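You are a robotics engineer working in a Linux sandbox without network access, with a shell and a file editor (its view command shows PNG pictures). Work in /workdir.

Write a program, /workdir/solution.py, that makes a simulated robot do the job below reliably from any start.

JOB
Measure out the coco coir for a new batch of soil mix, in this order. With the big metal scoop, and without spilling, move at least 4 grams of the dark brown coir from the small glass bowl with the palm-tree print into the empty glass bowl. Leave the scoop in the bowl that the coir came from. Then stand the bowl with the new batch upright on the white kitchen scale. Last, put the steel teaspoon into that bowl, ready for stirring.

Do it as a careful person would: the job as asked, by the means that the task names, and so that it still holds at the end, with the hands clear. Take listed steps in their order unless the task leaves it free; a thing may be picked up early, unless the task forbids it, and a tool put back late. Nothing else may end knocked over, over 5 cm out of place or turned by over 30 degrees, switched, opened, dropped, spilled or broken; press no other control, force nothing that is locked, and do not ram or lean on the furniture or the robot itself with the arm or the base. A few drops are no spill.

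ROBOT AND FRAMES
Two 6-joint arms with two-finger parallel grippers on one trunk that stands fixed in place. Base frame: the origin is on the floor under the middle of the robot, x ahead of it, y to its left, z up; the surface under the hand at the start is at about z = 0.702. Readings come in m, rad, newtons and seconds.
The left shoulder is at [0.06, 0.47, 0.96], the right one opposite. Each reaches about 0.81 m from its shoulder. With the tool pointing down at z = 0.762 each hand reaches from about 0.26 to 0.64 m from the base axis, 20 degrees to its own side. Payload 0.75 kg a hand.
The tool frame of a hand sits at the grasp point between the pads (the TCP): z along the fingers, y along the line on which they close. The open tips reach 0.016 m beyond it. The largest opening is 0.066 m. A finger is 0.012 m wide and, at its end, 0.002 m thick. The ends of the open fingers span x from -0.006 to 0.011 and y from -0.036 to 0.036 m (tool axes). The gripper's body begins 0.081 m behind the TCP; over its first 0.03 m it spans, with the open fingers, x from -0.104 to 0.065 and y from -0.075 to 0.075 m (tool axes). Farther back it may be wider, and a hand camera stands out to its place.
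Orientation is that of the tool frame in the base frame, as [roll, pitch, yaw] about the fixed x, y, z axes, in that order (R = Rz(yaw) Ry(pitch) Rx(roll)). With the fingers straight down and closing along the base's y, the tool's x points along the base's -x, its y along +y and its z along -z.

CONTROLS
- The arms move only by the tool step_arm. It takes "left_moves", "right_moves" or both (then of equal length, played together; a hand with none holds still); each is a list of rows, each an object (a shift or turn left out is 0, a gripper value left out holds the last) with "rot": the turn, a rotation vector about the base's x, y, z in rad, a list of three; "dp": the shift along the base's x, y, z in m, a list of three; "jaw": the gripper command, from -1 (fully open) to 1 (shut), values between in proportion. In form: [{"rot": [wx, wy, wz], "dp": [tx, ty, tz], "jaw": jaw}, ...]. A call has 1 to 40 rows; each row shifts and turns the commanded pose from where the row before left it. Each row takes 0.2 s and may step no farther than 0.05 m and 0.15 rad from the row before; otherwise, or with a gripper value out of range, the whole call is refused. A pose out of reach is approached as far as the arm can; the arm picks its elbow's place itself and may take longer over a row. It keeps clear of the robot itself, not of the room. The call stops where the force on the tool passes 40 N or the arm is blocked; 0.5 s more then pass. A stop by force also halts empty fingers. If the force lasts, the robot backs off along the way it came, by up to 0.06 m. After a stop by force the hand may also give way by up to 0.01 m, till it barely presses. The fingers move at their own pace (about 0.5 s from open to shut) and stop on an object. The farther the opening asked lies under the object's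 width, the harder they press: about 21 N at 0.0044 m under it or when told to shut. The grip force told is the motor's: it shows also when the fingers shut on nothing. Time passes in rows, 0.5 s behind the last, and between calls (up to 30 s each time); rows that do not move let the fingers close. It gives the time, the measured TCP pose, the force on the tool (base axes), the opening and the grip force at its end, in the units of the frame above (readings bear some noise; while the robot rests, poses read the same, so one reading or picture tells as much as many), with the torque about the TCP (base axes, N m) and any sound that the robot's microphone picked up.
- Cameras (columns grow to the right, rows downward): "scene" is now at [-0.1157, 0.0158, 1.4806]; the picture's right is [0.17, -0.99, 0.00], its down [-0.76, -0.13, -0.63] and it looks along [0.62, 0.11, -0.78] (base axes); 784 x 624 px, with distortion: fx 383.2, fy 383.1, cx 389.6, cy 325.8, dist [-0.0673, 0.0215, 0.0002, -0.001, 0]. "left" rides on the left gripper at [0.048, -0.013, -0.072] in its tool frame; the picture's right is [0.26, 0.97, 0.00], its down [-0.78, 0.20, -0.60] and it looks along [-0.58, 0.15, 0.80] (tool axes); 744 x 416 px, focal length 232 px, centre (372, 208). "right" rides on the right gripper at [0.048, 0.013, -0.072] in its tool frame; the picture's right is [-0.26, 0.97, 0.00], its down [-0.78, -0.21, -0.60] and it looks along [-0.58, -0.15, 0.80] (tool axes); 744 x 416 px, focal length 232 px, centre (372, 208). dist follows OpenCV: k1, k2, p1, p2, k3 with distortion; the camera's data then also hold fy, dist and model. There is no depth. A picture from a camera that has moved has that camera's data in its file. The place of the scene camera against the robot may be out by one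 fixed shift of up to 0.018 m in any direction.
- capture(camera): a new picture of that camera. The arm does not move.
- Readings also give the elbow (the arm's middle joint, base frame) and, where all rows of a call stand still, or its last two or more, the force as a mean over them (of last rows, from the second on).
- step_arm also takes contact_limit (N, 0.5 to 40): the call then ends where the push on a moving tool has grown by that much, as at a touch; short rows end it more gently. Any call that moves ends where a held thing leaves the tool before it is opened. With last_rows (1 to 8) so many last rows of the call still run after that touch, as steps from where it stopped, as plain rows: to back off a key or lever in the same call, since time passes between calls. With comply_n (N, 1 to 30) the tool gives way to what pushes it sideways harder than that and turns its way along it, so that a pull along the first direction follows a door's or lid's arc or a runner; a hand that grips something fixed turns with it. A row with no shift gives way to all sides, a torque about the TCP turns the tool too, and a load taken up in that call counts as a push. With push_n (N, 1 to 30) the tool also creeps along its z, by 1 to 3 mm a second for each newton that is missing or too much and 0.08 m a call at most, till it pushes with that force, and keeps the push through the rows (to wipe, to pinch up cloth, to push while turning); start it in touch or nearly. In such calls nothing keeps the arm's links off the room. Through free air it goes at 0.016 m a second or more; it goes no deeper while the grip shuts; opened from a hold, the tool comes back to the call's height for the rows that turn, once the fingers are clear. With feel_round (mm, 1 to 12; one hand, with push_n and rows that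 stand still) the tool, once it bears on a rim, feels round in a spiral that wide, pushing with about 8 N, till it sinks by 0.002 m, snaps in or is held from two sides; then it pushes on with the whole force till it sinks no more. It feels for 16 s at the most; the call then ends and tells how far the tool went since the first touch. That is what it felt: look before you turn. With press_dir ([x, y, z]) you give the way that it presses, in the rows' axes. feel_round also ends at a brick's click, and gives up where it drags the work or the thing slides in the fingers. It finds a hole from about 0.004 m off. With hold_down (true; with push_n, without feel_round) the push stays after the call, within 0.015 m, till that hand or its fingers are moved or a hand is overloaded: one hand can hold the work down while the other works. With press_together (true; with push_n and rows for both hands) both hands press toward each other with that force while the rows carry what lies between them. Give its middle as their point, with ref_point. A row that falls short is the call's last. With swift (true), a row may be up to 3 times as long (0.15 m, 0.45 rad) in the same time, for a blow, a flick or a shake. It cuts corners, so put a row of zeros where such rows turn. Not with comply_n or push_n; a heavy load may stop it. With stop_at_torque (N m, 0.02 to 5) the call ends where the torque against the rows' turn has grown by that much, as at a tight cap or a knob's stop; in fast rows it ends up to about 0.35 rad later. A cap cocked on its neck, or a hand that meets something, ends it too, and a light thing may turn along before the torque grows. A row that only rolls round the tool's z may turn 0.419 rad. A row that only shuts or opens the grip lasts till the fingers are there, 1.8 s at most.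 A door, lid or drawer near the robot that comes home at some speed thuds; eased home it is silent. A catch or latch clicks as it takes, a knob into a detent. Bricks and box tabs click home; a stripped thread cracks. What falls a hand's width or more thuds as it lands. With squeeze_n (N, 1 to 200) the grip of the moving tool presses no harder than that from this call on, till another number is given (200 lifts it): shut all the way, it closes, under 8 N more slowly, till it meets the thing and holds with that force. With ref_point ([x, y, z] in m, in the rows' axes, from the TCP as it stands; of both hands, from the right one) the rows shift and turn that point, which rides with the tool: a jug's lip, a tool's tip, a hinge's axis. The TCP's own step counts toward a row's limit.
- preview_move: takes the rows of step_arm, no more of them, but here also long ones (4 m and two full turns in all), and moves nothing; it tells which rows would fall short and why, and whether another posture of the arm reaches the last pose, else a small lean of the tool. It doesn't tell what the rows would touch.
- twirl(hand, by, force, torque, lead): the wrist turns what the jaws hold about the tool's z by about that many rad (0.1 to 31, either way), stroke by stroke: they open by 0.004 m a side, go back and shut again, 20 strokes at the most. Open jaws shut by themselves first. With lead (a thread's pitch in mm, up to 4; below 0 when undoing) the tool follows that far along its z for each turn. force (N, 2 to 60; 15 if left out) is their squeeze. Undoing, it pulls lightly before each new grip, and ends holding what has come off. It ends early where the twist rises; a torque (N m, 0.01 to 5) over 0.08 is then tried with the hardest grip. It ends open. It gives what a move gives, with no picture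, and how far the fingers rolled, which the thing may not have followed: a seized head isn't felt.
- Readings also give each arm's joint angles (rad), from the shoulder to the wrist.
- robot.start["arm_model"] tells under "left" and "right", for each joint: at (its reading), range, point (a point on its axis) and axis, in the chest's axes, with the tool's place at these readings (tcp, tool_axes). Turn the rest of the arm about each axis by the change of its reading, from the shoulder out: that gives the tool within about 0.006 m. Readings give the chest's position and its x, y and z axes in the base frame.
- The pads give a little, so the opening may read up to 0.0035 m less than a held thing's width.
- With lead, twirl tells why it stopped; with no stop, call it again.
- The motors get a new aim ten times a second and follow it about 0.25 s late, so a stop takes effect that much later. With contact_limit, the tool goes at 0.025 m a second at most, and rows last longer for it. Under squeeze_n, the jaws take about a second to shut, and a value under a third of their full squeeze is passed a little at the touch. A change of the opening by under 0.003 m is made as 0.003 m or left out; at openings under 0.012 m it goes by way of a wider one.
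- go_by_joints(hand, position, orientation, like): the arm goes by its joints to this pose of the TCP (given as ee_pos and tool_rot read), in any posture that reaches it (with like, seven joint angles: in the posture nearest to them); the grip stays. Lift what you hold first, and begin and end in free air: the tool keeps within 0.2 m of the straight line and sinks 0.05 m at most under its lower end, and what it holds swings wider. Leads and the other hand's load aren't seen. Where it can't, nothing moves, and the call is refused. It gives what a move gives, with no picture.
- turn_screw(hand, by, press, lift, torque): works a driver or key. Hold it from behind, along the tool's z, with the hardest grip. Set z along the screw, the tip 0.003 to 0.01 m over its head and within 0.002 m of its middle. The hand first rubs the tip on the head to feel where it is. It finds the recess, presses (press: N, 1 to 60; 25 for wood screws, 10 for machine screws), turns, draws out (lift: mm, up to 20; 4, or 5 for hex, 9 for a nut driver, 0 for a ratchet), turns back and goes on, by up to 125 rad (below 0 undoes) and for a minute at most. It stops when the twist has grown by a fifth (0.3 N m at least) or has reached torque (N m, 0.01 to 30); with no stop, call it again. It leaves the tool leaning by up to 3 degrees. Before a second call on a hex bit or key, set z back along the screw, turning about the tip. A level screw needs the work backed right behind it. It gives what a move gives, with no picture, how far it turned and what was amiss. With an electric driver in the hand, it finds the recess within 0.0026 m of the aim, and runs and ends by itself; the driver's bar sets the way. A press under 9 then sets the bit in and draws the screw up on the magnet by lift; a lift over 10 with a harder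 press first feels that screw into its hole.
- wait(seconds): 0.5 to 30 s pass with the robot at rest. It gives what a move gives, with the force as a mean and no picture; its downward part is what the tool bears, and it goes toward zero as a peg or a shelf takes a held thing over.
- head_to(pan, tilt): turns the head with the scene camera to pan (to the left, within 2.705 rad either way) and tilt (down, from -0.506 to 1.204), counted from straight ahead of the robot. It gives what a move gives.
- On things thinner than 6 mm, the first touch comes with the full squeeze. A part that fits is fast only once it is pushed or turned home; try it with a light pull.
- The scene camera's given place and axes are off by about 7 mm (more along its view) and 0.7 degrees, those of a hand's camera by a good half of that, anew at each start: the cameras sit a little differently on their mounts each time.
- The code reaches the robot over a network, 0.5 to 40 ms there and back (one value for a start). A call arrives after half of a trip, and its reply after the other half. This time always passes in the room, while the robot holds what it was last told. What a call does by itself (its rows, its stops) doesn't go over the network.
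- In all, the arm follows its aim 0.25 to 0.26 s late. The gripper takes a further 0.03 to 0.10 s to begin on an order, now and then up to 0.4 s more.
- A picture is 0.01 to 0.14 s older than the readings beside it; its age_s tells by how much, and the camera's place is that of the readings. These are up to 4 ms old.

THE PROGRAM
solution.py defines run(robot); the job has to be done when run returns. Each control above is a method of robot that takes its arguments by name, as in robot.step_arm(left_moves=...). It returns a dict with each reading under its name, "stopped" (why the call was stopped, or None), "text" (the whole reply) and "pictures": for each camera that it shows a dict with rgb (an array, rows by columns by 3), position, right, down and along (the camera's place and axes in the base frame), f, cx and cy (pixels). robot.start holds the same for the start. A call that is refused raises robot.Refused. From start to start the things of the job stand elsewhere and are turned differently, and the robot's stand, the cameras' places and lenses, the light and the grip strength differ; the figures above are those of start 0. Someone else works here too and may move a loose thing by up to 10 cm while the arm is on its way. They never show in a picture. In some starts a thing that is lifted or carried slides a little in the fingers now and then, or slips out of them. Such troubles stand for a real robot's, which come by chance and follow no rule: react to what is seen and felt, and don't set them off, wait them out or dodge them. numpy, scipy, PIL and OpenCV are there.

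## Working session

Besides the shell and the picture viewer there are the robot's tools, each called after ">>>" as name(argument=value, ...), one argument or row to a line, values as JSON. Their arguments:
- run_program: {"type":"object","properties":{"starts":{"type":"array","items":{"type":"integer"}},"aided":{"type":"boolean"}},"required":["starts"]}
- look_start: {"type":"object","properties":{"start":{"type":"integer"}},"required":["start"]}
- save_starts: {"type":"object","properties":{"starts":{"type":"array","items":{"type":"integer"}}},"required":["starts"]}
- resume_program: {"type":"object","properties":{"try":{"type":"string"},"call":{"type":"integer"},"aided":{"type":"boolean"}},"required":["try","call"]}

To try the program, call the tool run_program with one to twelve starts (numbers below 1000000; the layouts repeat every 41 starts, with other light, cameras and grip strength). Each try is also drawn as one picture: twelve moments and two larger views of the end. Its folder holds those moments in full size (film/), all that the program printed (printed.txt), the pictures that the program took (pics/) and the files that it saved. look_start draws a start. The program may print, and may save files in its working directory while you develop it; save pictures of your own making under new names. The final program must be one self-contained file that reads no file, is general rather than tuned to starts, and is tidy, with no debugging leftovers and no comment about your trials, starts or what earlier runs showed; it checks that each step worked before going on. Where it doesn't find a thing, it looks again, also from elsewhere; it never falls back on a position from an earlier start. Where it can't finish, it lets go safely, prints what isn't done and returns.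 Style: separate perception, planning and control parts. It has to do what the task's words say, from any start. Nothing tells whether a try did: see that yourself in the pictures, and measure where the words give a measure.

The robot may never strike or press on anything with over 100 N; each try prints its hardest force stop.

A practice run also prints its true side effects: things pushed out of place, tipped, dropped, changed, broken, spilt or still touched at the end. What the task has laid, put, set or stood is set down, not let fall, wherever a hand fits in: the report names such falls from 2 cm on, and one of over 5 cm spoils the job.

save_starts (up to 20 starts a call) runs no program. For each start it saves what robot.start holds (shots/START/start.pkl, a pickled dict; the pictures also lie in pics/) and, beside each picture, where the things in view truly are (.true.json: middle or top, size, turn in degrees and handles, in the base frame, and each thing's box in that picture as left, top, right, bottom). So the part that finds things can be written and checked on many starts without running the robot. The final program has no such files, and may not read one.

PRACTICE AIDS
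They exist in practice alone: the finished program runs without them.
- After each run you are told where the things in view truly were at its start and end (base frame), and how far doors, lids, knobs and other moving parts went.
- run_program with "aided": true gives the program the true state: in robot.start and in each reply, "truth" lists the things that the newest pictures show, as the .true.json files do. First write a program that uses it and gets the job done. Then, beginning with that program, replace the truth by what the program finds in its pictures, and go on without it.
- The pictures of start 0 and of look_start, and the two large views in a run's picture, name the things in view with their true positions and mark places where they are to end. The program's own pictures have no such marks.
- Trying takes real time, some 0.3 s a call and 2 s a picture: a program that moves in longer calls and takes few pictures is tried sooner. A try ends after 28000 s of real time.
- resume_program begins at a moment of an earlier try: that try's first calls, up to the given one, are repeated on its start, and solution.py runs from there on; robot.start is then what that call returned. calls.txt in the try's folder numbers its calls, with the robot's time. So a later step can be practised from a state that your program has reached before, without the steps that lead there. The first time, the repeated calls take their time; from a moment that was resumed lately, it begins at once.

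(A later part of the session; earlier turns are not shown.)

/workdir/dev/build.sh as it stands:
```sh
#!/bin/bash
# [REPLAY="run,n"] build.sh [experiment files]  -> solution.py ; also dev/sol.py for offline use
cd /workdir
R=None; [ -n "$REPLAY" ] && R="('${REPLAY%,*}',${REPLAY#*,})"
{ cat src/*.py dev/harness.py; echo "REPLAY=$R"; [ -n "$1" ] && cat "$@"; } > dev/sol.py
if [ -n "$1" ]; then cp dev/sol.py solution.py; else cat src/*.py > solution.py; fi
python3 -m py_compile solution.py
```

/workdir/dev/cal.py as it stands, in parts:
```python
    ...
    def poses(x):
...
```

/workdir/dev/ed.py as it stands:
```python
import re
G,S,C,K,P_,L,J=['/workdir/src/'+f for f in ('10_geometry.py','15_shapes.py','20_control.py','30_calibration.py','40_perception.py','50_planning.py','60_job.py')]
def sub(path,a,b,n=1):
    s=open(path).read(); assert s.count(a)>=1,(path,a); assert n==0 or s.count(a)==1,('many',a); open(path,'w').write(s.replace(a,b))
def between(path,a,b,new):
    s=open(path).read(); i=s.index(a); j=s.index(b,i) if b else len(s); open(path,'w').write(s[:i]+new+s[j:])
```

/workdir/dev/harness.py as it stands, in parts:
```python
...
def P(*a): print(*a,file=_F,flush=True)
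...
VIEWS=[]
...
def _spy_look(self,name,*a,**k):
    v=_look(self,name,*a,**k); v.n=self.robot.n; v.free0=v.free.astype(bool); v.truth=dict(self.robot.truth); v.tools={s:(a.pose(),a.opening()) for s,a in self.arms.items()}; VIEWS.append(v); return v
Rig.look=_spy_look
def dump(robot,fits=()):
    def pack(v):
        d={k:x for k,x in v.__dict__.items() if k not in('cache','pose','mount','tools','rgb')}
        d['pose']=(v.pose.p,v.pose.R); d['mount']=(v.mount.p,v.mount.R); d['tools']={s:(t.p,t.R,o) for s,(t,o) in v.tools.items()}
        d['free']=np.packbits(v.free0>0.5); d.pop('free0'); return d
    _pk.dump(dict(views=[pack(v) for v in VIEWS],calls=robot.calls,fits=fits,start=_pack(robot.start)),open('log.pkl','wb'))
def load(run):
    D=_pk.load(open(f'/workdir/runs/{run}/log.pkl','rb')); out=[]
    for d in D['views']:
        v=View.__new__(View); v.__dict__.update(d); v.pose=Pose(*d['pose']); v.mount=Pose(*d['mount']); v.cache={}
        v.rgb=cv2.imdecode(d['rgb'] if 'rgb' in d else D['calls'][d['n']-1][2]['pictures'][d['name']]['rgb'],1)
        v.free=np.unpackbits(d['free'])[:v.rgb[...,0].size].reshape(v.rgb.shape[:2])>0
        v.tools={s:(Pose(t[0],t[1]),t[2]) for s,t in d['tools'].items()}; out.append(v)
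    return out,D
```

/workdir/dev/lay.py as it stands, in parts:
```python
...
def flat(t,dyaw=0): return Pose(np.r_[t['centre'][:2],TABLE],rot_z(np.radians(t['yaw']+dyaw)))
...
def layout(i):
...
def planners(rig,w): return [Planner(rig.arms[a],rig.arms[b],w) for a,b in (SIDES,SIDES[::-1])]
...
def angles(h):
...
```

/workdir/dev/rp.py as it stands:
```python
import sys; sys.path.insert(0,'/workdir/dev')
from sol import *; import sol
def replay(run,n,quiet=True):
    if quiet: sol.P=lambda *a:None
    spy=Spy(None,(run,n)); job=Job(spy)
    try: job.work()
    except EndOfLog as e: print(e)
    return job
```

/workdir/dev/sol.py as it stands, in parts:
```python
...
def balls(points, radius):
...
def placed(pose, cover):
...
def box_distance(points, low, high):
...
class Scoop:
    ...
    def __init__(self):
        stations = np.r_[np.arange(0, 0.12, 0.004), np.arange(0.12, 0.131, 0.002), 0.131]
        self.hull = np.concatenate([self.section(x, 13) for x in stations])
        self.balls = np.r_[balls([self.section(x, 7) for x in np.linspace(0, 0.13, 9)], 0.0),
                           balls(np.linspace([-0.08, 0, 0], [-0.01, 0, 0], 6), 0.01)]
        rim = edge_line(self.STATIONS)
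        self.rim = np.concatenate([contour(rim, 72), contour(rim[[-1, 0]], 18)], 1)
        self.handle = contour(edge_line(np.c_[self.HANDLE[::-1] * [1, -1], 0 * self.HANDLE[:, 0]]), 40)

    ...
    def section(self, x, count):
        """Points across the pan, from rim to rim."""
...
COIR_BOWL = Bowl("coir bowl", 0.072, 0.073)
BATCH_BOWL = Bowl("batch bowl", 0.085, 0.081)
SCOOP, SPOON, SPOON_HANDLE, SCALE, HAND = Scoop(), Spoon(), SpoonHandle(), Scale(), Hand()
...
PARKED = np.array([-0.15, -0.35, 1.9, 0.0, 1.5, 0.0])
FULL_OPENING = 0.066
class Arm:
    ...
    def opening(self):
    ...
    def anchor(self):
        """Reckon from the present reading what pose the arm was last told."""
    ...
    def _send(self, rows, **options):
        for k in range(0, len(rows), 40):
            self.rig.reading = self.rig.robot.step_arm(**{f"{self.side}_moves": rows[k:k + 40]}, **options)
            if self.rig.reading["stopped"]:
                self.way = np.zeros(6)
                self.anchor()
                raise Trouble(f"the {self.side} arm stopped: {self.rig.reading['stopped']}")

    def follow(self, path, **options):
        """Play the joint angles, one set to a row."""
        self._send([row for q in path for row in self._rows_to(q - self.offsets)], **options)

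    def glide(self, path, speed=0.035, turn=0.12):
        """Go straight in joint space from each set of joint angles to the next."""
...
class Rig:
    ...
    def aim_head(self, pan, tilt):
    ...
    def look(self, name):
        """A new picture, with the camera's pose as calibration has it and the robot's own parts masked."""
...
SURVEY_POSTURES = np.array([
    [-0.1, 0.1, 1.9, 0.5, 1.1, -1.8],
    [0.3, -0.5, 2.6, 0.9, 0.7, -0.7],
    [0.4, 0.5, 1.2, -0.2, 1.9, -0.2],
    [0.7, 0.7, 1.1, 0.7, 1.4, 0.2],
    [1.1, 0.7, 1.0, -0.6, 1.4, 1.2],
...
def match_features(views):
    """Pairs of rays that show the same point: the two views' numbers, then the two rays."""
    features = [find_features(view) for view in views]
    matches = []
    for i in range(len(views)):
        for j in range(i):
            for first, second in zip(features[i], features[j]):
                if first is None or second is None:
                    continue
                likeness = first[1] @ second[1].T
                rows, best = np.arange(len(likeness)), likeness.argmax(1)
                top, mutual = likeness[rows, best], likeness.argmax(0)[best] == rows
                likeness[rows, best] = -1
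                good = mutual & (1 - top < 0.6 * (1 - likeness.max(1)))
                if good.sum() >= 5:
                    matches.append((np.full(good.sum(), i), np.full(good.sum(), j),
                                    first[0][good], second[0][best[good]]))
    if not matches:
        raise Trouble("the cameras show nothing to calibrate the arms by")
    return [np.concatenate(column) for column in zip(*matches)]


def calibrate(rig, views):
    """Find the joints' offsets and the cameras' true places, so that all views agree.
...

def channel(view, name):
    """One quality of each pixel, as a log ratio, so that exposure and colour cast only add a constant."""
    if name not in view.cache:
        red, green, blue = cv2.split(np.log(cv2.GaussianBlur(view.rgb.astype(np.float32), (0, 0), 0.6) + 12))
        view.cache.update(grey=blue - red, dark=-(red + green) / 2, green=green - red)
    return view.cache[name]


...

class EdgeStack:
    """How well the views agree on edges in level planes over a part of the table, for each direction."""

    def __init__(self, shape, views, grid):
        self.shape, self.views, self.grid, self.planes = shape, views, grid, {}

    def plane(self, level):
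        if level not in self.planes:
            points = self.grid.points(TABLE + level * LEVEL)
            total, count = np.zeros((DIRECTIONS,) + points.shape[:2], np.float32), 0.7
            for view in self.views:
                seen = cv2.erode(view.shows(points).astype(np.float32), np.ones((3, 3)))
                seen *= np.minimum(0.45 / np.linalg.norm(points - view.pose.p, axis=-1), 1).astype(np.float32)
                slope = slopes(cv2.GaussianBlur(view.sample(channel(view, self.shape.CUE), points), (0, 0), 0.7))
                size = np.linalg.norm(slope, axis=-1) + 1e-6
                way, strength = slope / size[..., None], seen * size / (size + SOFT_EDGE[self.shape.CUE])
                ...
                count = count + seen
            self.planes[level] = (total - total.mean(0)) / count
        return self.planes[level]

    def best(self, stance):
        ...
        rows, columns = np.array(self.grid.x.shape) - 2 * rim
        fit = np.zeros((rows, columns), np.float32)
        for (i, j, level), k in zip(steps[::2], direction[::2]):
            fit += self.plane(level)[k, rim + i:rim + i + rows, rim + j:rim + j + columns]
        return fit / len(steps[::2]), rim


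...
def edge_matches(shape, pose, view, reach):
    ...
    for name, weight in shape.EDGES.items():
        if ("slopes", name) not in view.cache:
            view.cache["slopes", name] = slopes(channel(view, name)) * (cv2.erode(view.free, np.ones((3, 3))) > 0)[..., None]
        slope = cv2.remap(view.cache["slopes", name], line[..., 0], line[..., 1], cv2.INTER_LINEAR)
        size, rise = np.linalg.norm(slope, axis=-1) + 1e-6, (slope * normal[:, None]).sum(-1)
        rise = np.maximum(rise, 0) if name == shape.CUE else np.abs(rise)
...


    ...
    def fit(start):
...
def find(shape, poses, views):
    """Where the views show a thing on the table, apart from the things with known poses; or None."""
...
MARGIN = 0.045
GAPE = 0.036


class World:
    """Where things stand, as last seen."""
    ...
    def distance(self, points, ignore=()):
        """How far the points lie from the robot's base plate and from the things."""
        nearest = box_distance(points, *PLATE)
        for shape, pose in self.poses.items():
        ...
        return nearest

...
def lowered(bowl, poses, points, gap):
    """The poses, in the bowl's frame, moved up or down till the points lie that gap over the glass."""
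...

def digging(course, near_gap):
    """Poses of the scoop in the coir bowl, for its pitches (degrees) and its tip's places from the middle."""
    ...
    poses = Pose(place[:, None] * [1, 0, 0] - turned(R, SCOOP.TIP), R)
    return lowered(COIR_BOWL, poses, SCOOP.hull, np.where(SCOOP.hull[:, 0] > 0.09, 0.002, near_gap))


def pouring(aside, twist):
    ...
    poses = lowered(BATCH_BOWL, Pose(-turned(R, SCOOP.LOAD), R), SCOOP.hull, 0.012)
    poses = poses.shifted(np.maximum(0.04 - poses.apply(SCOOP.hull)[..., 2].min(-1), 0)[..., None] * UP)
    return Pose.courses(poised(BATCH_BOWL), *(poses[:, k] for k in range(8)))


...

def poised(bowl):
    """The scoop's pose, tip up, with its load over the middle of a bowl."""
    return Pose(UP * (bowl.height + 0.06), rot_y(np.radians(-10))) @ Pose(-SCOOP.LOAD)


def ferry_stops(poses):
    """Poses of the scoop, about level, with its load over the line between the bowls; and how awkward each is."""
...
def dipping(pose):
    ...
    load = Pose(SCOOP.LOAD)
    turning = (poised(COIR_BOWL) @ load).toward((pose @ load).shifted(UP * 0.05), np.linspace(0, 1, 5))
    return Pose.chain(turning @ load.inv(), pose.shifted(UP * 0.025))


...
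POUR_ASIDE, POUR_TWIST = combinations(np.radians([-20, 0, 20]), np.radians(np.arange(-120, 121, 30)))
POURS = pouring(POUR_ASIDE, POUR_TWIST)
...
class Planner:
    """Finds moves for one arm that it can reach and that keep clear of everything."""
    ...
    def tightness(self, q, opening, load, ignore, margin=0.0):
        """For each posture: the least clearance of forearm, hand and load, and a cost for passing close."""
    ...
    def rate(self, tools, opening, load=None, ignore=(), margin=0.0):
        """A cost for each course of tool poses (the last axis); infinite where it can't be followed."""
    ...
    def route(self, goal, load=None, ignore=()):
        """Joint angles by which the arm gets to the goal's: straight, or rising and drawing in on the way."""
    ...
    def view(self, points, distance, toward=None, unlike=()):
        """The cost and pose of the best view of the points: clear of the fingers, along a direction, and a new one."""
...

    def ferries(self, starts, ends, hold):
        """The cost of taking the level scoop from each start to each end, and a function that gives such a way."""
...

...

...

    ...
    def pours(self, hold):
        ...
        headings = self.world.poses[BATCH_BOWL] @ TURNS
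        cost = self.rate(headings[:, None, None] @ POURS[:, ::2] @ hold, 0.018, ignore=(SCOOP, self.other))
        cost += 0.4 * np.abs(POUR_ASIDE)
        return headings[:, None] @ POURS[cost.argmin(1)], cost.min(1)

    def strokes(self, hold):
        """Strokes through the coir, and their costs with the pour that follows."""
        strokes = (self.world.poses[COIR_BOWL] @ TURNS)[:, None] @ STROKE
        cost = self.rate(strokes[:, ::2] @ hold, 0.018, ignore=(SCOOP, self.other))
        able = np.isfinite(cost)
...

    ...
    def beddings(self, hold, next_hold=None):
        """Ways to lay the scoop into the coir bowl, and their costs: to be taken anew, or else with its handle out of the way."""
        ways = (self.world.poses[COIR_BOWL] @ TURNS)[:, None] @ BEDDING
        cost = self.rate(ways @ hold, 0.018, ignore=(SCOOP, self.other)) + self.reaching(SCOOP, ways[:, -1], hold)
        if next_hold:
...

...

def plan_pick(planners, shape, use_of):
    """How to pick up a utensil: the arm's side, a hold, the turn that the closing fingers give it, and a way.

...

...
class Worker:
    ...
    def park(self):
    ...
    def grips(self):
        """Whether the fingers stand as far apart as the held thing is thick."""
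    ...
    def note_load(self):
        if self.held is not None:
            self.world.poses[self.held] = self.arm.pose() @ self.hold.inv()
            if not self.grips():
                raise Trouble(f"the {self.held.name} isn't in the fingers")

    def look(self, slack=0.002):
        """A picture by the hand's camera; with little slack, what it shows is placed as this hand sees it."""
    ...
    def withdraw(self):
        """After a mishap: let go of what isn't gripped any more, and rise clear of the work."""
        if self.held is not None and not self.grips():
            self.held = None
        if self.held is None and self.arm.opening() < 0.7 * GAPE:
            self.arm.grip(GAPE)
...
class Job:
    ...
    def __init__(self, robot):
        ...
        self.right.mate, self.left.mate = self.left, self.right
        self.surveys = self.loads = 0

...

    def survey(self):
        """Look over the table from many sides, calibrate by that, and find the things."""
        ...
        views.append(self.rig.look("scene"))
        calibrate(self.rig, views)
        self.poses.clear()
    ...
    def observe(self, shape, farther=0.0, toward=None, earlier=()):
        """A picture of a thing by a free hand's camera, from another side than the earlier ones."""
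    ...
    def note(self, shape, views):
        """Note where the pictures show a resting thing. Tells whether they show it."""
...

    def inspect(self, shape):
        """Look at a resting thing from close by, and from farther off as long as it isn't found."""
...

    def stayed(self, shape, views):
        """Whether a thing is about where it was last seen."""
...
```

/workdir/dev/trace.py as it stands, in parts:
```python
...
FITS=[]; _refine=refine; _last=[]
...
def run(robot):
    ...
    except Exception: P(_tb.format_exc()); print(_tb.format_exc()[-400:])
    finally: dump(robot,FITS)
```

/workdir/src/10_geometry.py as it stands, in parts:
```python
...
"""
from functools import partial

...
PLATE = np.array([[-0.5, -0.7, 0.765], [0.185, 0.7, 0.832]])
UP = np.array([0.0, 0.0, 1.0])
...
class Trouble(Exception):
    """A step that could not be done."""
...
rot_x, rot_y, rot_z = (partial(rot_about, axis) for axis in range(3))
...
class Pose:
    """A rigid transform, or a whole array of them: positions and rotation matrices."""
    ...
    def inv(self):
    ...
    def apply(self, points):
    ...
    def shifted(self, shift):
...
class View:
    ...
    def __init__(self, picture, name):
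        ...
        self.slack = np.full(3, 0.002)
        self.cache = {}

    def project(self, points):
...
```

```bash
cd /workdir/dev; export OMP_NUM_THREADS=1 OPENBLAS_NUM_THREADS=1; cat > e4.py <<'E'
from ed import *
# rows that fall short
between(C,'            if self.rig.reading["stopped"]:','    def follow(','''            stopped = self.rig.reading["stopped"] or ("out of reach" in self.rig.reading["text"] and "it fell short")
            if stopped:
                self.way = np.zeros(6)
                self.anchor()
                raise Trouble(f"the {self.side} arm stopped: {stopped}")

''')
# handle
sub(S,'''        self.balls = np.r_[balls([self.section(x, 7) for x in np.linspace(0, 0.13, 9)], 0.0),
                           balls(np.linspace([-0.08, 0, 0], [-0.01, 0, 0], 6), 0.01)]
''','''        self.handle_balls = balls(np.linspace([-0.08, 0, 0], [-0.01, 0, 0], 6), 0.01)
        self.balls = np.r_[balls([self.section(x, 7) for x in np.linspace(0, 0.13, 9)], 0.0), self.handle_balls]
''')
sub(L,'''    return lowered(COIR_BOWL, poses, SCOOP.hull, np.where(SCOOP.hull[:, 0] > 0.09, 0.002, near_gap))
''','''    poses = lowered(COIR_BOWL, poses, SCOOP.hull, np.where(SCOOP.hull[:, 0] > 0.09, 0.002, near_gap))
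    return kept_over(poses, SCOOP.handle_balls[:, :3], BATCH_BOWL.height + 0.026)
''')
sub(L,'''    poses = poses.shifted(np.maximum(0.04 - poses.apply(SCOOP.hull)[..., 2].min(-1), 0)[..., None] * UP)
''','''    poses = kept_over(poses, SCOOP.hull, 0.04)
''')
sub(L,'''def digging(course''','''def kept_over(poses, points, height):
    """The poses, raised where the points would lie under that height."""
    return poses.shifted(np.maximum(height - poses.apply(points)[..., 2].min(-1), 0)[..., None] * UP)


def digging(course''')
sub(L,'Pose(UP * (bowl.height + 0.06), rot_y','Pose(UP * 0.141, rot_y')
sub(L,'''def poised(bowl):
    """The scoop's pose, tip up, with its load over the middle of a bowl."""
    return Pose(UP * 0.141, rot_y(np.radians(-10))) @ Pose(-SCOOP.LOAD)


''','')
sub(L,'''GAPE = 0.036
''','''GAPE = 0.036
# The scoop, tip up, with its load over the middle of a bowl.
POISED = Pose(UP * (BATCH_BOWL.height + 0.06), rot_y(np.radians(-10))) @ Pose(-SCOOP.LOAD)
''')
sub(L,'poised(BATCH_BOWL)','POISED',0); sub(L,'poised(COIR_BOWL)','POISED',0); sub(L,'poised(bowl)','POISED',0)
sub(L,'nearest = box_distance(points, *PLATE)','nearest = box_distance(points, *PLATE) - 0.008')
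sub(L,'''    def ferries(self, starts''','''    def wielding(self, ways, hold):
        """The cost of the scoop's ways in a bowl: hand and handle have to keep clear."""
        return self.rate(ways @ hold, 0.018, placed(hold.inv(), SCOOP.handle_balls), (SCOOP, self.other))

    def ferries(self, starts''')
sub(L,'''        cost = self.rate(headings[:, None, None] @ POURS[:, ::2] @ hold, 0.018, ignore=(SCOOP, self.other))
        cost += 0.4 * np.abs(POUR_ASIDE)
''','''        cost = self.wielding(headings[:, None, None] @ POURS[:, [0, 1, 2, 4, 6, 8]], hold) + 0.4 * np.abs(POUR_ASIDE)
''')
sub(L,'cost = self.rate(strokes[:, ::2] @ hold, 0.018, ignore=(SCOOP, self.other))','cost = self.wielding(strokes, hold)')
sub(L,'cost = self.rate(ways @ hold, 0.018, ignore=(SCOOP, self.other)) + self.reaching','cost = self.wielding(ways, hold) + self.reaching')
# memory
sub(G,'from functools import partial','from functools import lru_cache, partial')
sub(G,'''        self.cache = {}
''','')
between(P_,'def channel(view, name):','class EdgeStack','''@lru_cache(maxsize=18)
def channel(view, name):
    """One quality of each pixel, as a log ratio, so that exposure and colour cast only add a constant."""
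    red, green, blue = cv2.split(np.log(cv2.GaussianBlur(view.rgb.astype(np.float32), (0, 0), 0.6) + 12))
    return {"grey": blue - red, "dark": -(red + green) / 2, "green": green - red}[name]


def slopes(image):
    return np.dstack([cv2.Sobel(image, cv2.CV_32F, *axis, scale=0.125) for axis in ((1, 0), (0, 1))])


@lru_cache(maxsize=34)
def channel_slopes(view, name):
    """A channel's slopes in the unmasked part of the picture, in thousandths."""
    return (1000 * slopes(channel(view, name)) * (cv2.erode(view.free, np.ones((3, 3))) > 0)[..., None]).astype(np.int16)


''')
between(P_,'        if ("slopes", name) not in view.cache:','        size, rise =','''        slope = cv2.remap(channel_slopes(view, name), line[..., 0], line[..., 1], cv2.INTER_LINEAR) / 1000
''')
sub(P_,'self.planes[level] = (total - total.mean(0)) / count','''total -= total.mean(0)
            total *= 120 / count
            self.planes[level] = total.round(out=total).astype(np.int8)''')
sub(P_,'fit = np.zeros((rows, columns), np.float32)','fit = np.zeros((rows, columns), np.int16)')
sub(P_,'return fit / len(steps[::2]), rim','return cv2.GaussianBlur(fit.astype(np.float32), (3, 3), 0.3), rim')
# lost things
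sub(J,'''        if self.held is not None and not self.grips():
            self.held = None
''','''        if self.held is not None:
            self.world.poses[self.held] = self.arm.pose() @ self.hold.inv()
            self.held = self.held if self.grips() else None
''')
between(J,'    def survey(self):','        calibrate(self.rig, views)','''    def sweep(self):
        """Pictures of the whole table by the free hands and the head; each time from other places."""
        arms = [worker.arm for worker in self.workers if not worker.held]
        postures = SURVEY_POSTURES + np.array([0.12, -0.1, 0, 0, 0, 0.5]) * np.sin(2.0 * self.sweeps)
        self.sweeps += 1
        views = []
        for arm in arms:
            for joints in postures[:2] if len(arms) == 1 else postures:
                arm.glide([joints], 0.045, 0.14)
                views.append(self.rig.look(arm.side))
            arm.glide([PARKED], 0.045, 0.14)
        return views + [self.rig.look("scene")]

    def survey(self):
        """Look over the table from many sides, calibrate by that, and find the things."""
        for arm in self.rig.arms.values():
            arm.glide([PARKED], 0.045, 0.14)
        self.rig.aim_head(0.0, 0.85)
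        views = self.sweep()
''')
sub(J,'self.surveys = self.loads = 0','self.sweeps = self.loads = 0')
between(J,'    def inspect(self, shape):','    def stayed(','''    def search(self, shape):
        """Look for a lost thing all over the table."""
        for worker in self.workers:
            worker.park()
        pose = find(shape, self.poses, self.sweep())
        if pose is not None:
            self.poses[shape] = pose

    def inspect(self, shape):
        """Look at a resting thing from close by; from farther off and then all over the table if it isn't found."""
        views = []
        for farther in (0.0, 0.0, 0.08, 0.08, 0.15, 0.15):
            views.append(self.observe(shape, farther, earlier=views))
            if len(views) > 1:
                latest = views[-3:] + [self.rig.look("scene")]
                if self.note(shape, latest):
                    return latest
        self.search(shape)
        raise Trouble(f"the {shape.name} isn't where it was last seen")

''')
H='/workdir/dev/harness.py'
sub(H,"v.free0=v.free.astype(bool); v.truth=dict(self.robot.truth); v.tools={s:(a.pose(),a.opening()) for s,a in self.arms.items()}; VIEWS.append(v); return v",
"v.free0=np.packbits(v.free>0.5); v.truth=dict(self.robot.truth); v.tools={s:(a.pose(),a.opening()) for s,a in self.arms.items()}; VIEWS.append(v)\n    if len(VIEWS)>26: VIEWS[-27].rgb=VIEWS[-27].free=None\n    return v")
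sub(H,"d['free']=np.packbits(v.free0>0.5)","d['free']=v.free0")
sub(H,"v.free=np.unpackbits(d['free'])[:v.rgb[...,0].size].reshape(v.rgb.shape[:2])>0","v.free=np.unpackbits(d['free'])[:v.rgb[...,0].size].reshape(v.rgb.shape[:2]).astype(np.float32)")
sub('/workdir/dev/trace.py',"finally: dump(robot,FITS)","finally:\n        import resource; P('peak MB',resource.getrusage(resource.RUSAGE_SELF).ru_maxrss//1024,'cpu',round(_time.process_time())); dump(robot,FITS)")
E
python3 e4.py; ./build.sh dev/truth.py dev/trace.py; python3 - <<'E'
from rp import *
import resource
m=lambda:resource.getrusage(resource.RUSAGE_SELF).ru_maxrss//1024
print('import',m())
for name in ('calibrate','find','plan_pick'):
    def wrapf(f,name=name):
        def g(*a): r=f(*a); print(name,m()); return r
        return g
    setattr(sol,name,wrapf(getattr(sol,name)))
job=replay('021_start8',72,False); print('end',m())
E
```

```text
import 102
[0 v0 t0] survey
calibrate 295
   #0 find scale v0-16 [271 190 702] ypr[0 0 0] ev 0.61/594 other 0.34/709  2.0s
find 295
   #1 find batch bowl v0-16 [320   0 702] ypr[0 0 0] ev 0.53/616 other 0.12/795  1.8s
find 309
   #2 find coir bowl v0-16 [ 410 -170  702] ypr[0 0 0] ev 0.38/856 other 0.35/878  1.4s
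find 329
   #3 find scoop v0-16 [ 274 -311  725] ypr[ 99   1 -10] ev 0.58/971 other 0.26/959  7.3s
find 371
   #4 find teaspoon v0-16 [493  12 702] ypr[-22   0   0] ev 0.48/945 other 0.30/181  3.1s
find 371
[54 v17 t89] fill
[54 v17 t89] inspect scoop
   #5 locate scoop v17-19 [ 274 -312  725] ypr[ 99   0 -11] ev 0.57/354 other 0.26/346 moved [ 0 -1  1] 1deg 0.6s
[61 v20 t120] take scoop
plan_pick 376
[61 v20 t120] grasp scoop
replay: other arguments at call 63
   #6 locate scoop v20-21 [ 274 -312  726] ypr[ 98   2 -11] ev 0.64/141 other 0.22/130 moved [1 0 0] 2deg 0.5s
diverged at 68: wait vs step_arm
end 376
```

```bash
cd /workdir/dev; export OMP_NUM_THREADS=1 OPENBLAS_NUM_THREADS=1; cat > e5.py <<'E'
from ed import *
between(J,'        arms = [worker.arm for worker in self.workers if not worker.held]','        return views + [self.rig.look("scene")]','''        postures = SURVEY_POSTURES + np.array([0.12, -0.1, 0, 0, 0, 0.5]) * np.sin(2.0 * self.sweeps)
        self.sweeps += 1
        views = []
        for worker in self.workers:
            worker.mate.park()
            for joints in postures[worker.plan.tightness(postures, FULL_OPENING, None, ())[0] > 0.02]:
                if not worker.held:
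                    worker.arm.glide(worker.plan.route(joints), 0.045, 0.14)
                    views.append(worker.look())
            worker.park()
''')
sub(J,'''        for worker in self.workers:
            worker.park()
        pose = find(''','''        pose = find(''')
E
python3 e5.py; ./build.sh dev/truth.py dev/trace.py; python3 - <<'E'
from lay import *
rig,w,T=layout(0); park(rig); 
for world in (World(),w):
  for pl in planners(rig,world):
    for k in (0,1,2):
        Q=SURVEY_POSTURES+np.array([0.12,-0.1,0,0,0,0.5])*np.sin(2.0*k); print(pl.tightness(Q,0.066,None,()))
for pl in planners(rig,World()):
    for q in list(SURVEY_POSTURES)+[PARKED]: r=pl.route(q); print(len(r),end=' '); pl.arm.goal=q
E
cat > t4.py <<'E'
from lay import *
import time,pickle
for i in (map(int,sys.argv[1:]) if sys.argv[1:] else range(41)):
    rig,w,T=layout(i); park(rig); R,L=planners(rig,w); t0=time.time()
    if 'teaspoon' in T: w.poses[SPOON]=flat(T['teaspoon'])
    msg=f"{i:2d} {w.poses[BATCH_BOWL].p[:2]} "
    try:
      for n in range(3):
        side,hold,sk,way=plan_pick([R],SCOOP,Planner.scoop_use); msg+='W' if hold.p[0]>0 else 'n'
        if way is None: break
        w.poses[SCOOP]=way[-1]
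    except Trouble as e: print(msg,e); continue
    msg=msg.ljust(22)+f"{angles(hold)} {time.time()-t0:2.0f}s "
    for droop,roll in ((0,0),(6,4),(12,4),(20,0),(10,-10)):
        h=Pose(hold.p)@Pose(R=rot_x(np.radians(roll))@rot_y(np.radians(-droop)))@Pose(R=hold.R)
        st,c=R.strokes(h); b=R.beddings(h)[1].min(); msg+=f"| {c.min():4.1f} b{b:4.1f}"
    print(msg,flush=True)
E
(python3 t4.py $(seq 0 20) > /tmp/a.txt & python3 t4.py $(seq 21 40) > /tmp/b.txt; wait); cat /tmp/a.txt /tmp/b.txt
```

```text
(array([0.229, 0.126, 0.26 , 0.195, 0.181, 0.204, 0.161, 0.205]), array([0., 0., 0., 0., 0., 0., 0., 0.]))
(array([0.244, 0.123, 0.269, 0.17 , 0.194, 0.21 , 0.185, 0.23 ]), array([0., 0., 0., 0., 0., 0., 0., 0.]))
(array([0.198, 0.117, 0.233, 0.155, 0.176, 0.16 , 0.142, 0.19 ]), array([0., 0., 0., 0., 0., 0., 0., 0.]))
(array([0.229, 0.126, 0.26 , 0.195, 0.181, 0.204, 0.161, 0.205]), array([0., 0., 0., 0., 0., 0., 0., 0.]))
(array([0.244, 0.123, 0.269, 0.17 , 0.194, 0.21 , 0.185, 0.23 ]), array([0., 0., 0., 0., 0., 0., 0., 0.]))
(array([0.198, 0.117, 0.233, 0.155, 0.176, 0.16 , 0.142, 0.19 ]), array([0., 0., 0., 0., 0., 0., 0., 0.]))
(array([0.144, 0.126, 0.074, 0.098, 0.142, 0.123, 0.161, 0.205]), array([0., 0., 0., 0., 0., 0., 0., 0.]))
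(array([0.137, 0.123, 0.129, 0.155, 0.178, 0.175, 0.185, 0.23 ]), array([0., 0., 0., 0., 0., 0., 0., 0.]))
(array([0.163, 0.117, 0.036, 0.036, 0.104, 0.084, 0.142, 0.19 ]), array([0., 0., 0., 0., 0., 0., 0., 0.]))
(array([0.178, 0.126, 0.208, 0.115, 0.142, 0.122, 0.161, 0.176]), array([0., 0., 0., 0., 0., 0., 0., 0.]))
(array([0.204, 0.123, 0.19 , 0.162, 0.184, 0.172, 0.185, 0.186]), array([0., 0., 0., 0., 0., 0., 0., 0.]))
(array([0.163, 0.117, 0.171, 0.072, 0.091, 0.081, 0.142, 0.174]), array([0., 0., 0., 0., 0., 0., 0., 0.]))
1 1 1 1 1 1 1 1 1 1 1 1 1 1 1 1 1 1  0 [0.37 0.1 ] Wn     lean  30 roll -15 flip 0  6s |  1.2 b 0.3|  1.4 b 0.4|  2.0 b 0.8|  inf b 1.4|  3.1 b 1.3
 1 [ 0.42 -0.05] n    lean   0 roll  15 flip 0  4s |  1.1 b 1.7|  0.8 b 1.4|  0.9 b 1.4|  1.1 b 0.9|  0.8 b 0.7
 2 [ 0.391 -0.001] n  lean  40 roll  15 flip 1  4s |  0.8 b 0.2|  0.8 b 0.2|  0.8 b 0.3|  1.0 b 0.4|  0.7 b 0.2
 3 [0.42 0.05] n      lean  10 roll  15 flip 0  3s |  1.1 b 1.1|  1.5 b 0.9|  inf b 0.9|  inf b 0.8|  1.7 b 1.2
 4 [0.381 0.055] Wn   lean  30 roll   0 flip 0  8s |  0.8 b 0.2|  0.7 b 0.2|  1.0 b 0.2|  1.6 b 0.2|  1.3 b 0.3
 5 [0.37 0.  ] Wn     lean  30 roll   0 flip 0  9s |  0.7 b 0.2|  0.7 b 0.2|  0.7 b 0.2|  1.0 b 0.2|  1.3 b 0.3
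 6 [0.37 0.05] n      lean  10 roll   0 flip 1  4s |  2.0 b 1.2|  1.6 b 0.7|  1.5 b 0.4|  1.3 b 0.2|  1.3 b 0.2
 7 [0.42 0.05] n      lean  10 roll  15 flip 1  3s |  1.3 b 1.1|  1.1 b 0.9|  1.0 b 0.9|  1.3 b 0.8|  1.1 b 1.3
 8 [0.32 0.  ] n      lean  40 roll   0 flip 0  4s |  1.1 b 0.2|  0.9 b 0.2|  1.1 b 0.3|  1.6 b 0.5|  1.7 b 1.1
 9 [0.42 0.05] Wn     lean  10 roll  15 flip 0  7s |  1.1 b 1.1|  1.5 b 0.9|  inf b 0.9|  inf b 0.8|  1.7 b 1.2
10 [ 0.32 -0.05] n    lean  30 roll  15 flip 1  5s |  0.8 b 0.2|  0.9 b 0.2|  0.9 b 0.3|  0.8 b 0.3|  0.8 b 0.2
11 [ 0.37 -0.05] nn   lean  20 roll   0 flip 0 11s |  0.7 b 0.1|  0.7 b 0.2|  0.7 b 0.2|  0.8 b 0.2|  1.0 b 0.2
12 [0.37 0.1 ] Wn     lean  30 roll -15 flip 0  6s |  1.2 b 0.3|  1.4 b 0.4|  2.0 b 0.8|  inf b 1.4|  3.1 b 1.3
13 [0.37 0.  ] n      lean  20 roll   0 flip 1  4s |  1.0 b 0.1|  1.1 b 0.2|  1.0 b 0.2|  1.0 b 0.2|  1.5 b 0.2
14 [ 0.37 -0.05] Wn   lean  20 roll   0 flip 0 10s |  0.7 b 0.1|  0.7 b 0.2|  0.7 b 0.2|  0.8 b 0.2|  1.0 b 0.2
15 [0.42 0.15] n      lean  10 roll  30 flip 0  1s |  1.9 b 1.3|  3.1 b 1.1|  inf b 1.1|  inf b 1.1|  inf b 1.8
16 [0.37 0.  ] Wn     lean  30 roll   0 flip 0  9s |  0.7 b 0.2|  0.7 b 0.2|  0.7 b 0.2|  1.0 b 0.2|  1.3 b 0.3
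17 [0.42 0.05] n      lean  20 roll   0 flip 1  3s |  0.7 b 0.3|  0.9 b 0.2|  1.0 b 0.2|  0.9 b 0.2|  0.9 b 0.2
18 [0.37 0.1 ] n      lean  10 roll  15 flip 0  3s |  1.8 b 0.9|  2.2 b 1.0|  inf b 1.2|  inf b 1.5|  2.1 b 1.1
19 [0.37 0.  ] n      lean  20 roll   0 flip 0  4s |  1.1 b 0.1|  0.9 b 0.2|  0.7 b 0.2|  0.8 b 0.2|  1.0 b 0.2
20 [0.42 0.05] Wn     lean  20 roll   0 flip 1  8s |  0.7 b 0.2|  0.9 b 0.2|  0.8 b 0.2|  0.8 b 0.2|  0.8 b 0.2
21 [0.37 0.1 ] n      lean  30 roll -15 flip 0  2s |  1.2 b 0.3|  1.4 b 0.4|  2.0 b 0.8|  inf b 1.4|  3.1 b 1.3
22 [0.42 0.15] nn     lean  10 roll  30 flip 0  2s |  1.9 b 1.3|  3.1 b 1.1|  inf b 1.1|  inf b 1.1|  inf b 1.8
23 [0.37 0.1 ] n      lean  20 roll -15 flip 0  3s |  1.7 b 0.4|  1.7 b 0.3|  1.2 b 0.2|  2.2 b 0.7|  2.1 b 1.1
24 [0.321 0.056] Wn   lean  40 roll   0 flip 1  8s |  1.0 b 0.2|  0.9 b 0.2|  1.0 b 0.2|  1.6 b 0.6|  1.6 b 0.9
25 [0.37 0.  ] n      lean  30 roll   0 flip 0  4s |  0.7 b 0.2|  0.7 b 0.2|  0.7 b 0.2|  1.0 b 0.2|  1.3 b 0.3
26 [ 0.42 -0.05] Wn   lean  20 roll   0 flip 0  9s |  0.6 b 0.1|  0.7 b 0.2|  0.7 b 0.2|  0.9 b 0.2|  0.8 b 0.2
27 [0.42 0.05] n      lean  10 roll  15 flip 0  3s |  1.1 b 1.1|  1.5 b 0.9|  inf b 0.9|  inf b 0.8|  1.7 b 1.3
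28 [0.37 0.  ] Wn     lean  30 roll   0 flip 0  9s |  0.7 b 0.2|  0.7 b 0.2|  0.7 b 0.2|  1.0 b 0.2|  1.3 b 0.3
29 [0.42 0.  ] Wn     lean  40 roll   0 flip 1  8s |  0.7 b 0.2|  0.7 b 0.2|  0.8 b 0.2|  1.3 b 0.4|  1.1 b 0.4
30 [0.42 0.15] Wn     lean  10 roll  15 flip 0  3s |  1.4 b 1.5|  1.5 b 1.0|  2.1 b 0.8|  inf b 0.9|  inf b inf
31 [0.42 0.05] Wn     lean  10 roll  15 flip 0  7s |  1.1 b 1.1|  1.5 b 0.9|  inf b 0.9|  inf b 0.8|  1.7 b 1.2
32 [0.37 0.1 ] Wn     lean  30 roll -15 flip 0  6s |  1.2 b 0.3|  1.4 b 0.4|  2.0 b 0.8|  inf b 1.4|  3.1 b 1.3
33 [0.37 0.05] Wn     lean  40 roll   0 flip 1  7s |  0.9 b 0.2|  0.8 b 0.2|  0.9 b 0.2|  1.6 b 0.6|  1.4 b 0.9
34 [0.37 0.1 ] Wn     lean  30 roll -15 flip 0  5s |  1.2 b 0.3|  1.4 b 0.4|  2.0 b 0.8|  inf b 1.4|  3.1 b 1.3
35 [0.37 0.1 ] n      lean  30 roll -15 flip 0  2s |  1.2 b 0.3|  1.4 b 0.4|  2.0 b 0.8|  inf b 1.4|  3.1 b 1.3
36 [0.42 0.05] Wn     lean  10 roll  15 flip 0  7s |  1.1 b 1.1|  1.5 b 0.9|  inf b 0.9|  inf b 0.8|  1.7 b 1.2
37 [0.37 0.05] n      lean  30 roll   0 flip 0  3s |  0.8 b 0.2|  0.8 b 0.2|  0.9 b 0.2|  1.6 b 0.2|  1.5 b 0.4
38 [0.37 0.  ] Wn     lean  30 roll   0 flip 0  9s |  0.7 b 0.2|  0.7 b 0.2|  0.7 b 0.2|  1.0 b 0.2|  1.3 b 0.3
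39 [0.37 0.  ] Wn     lean  30 roll   0 flip 0  9s |  0.7 b 0.2|  0.7 b 0.2|  0.7 b 0.2|  1.0 b 0.2|  1.4 b 0.3
40 [0.32 0.  ] Wn     lean  30 roll   0 flip 0  9s |  1.1 b 0.2|  0.9 b 0.2|  0.8 b 0.2|  1.2 b 0.3|  1.8 b 0.5
```

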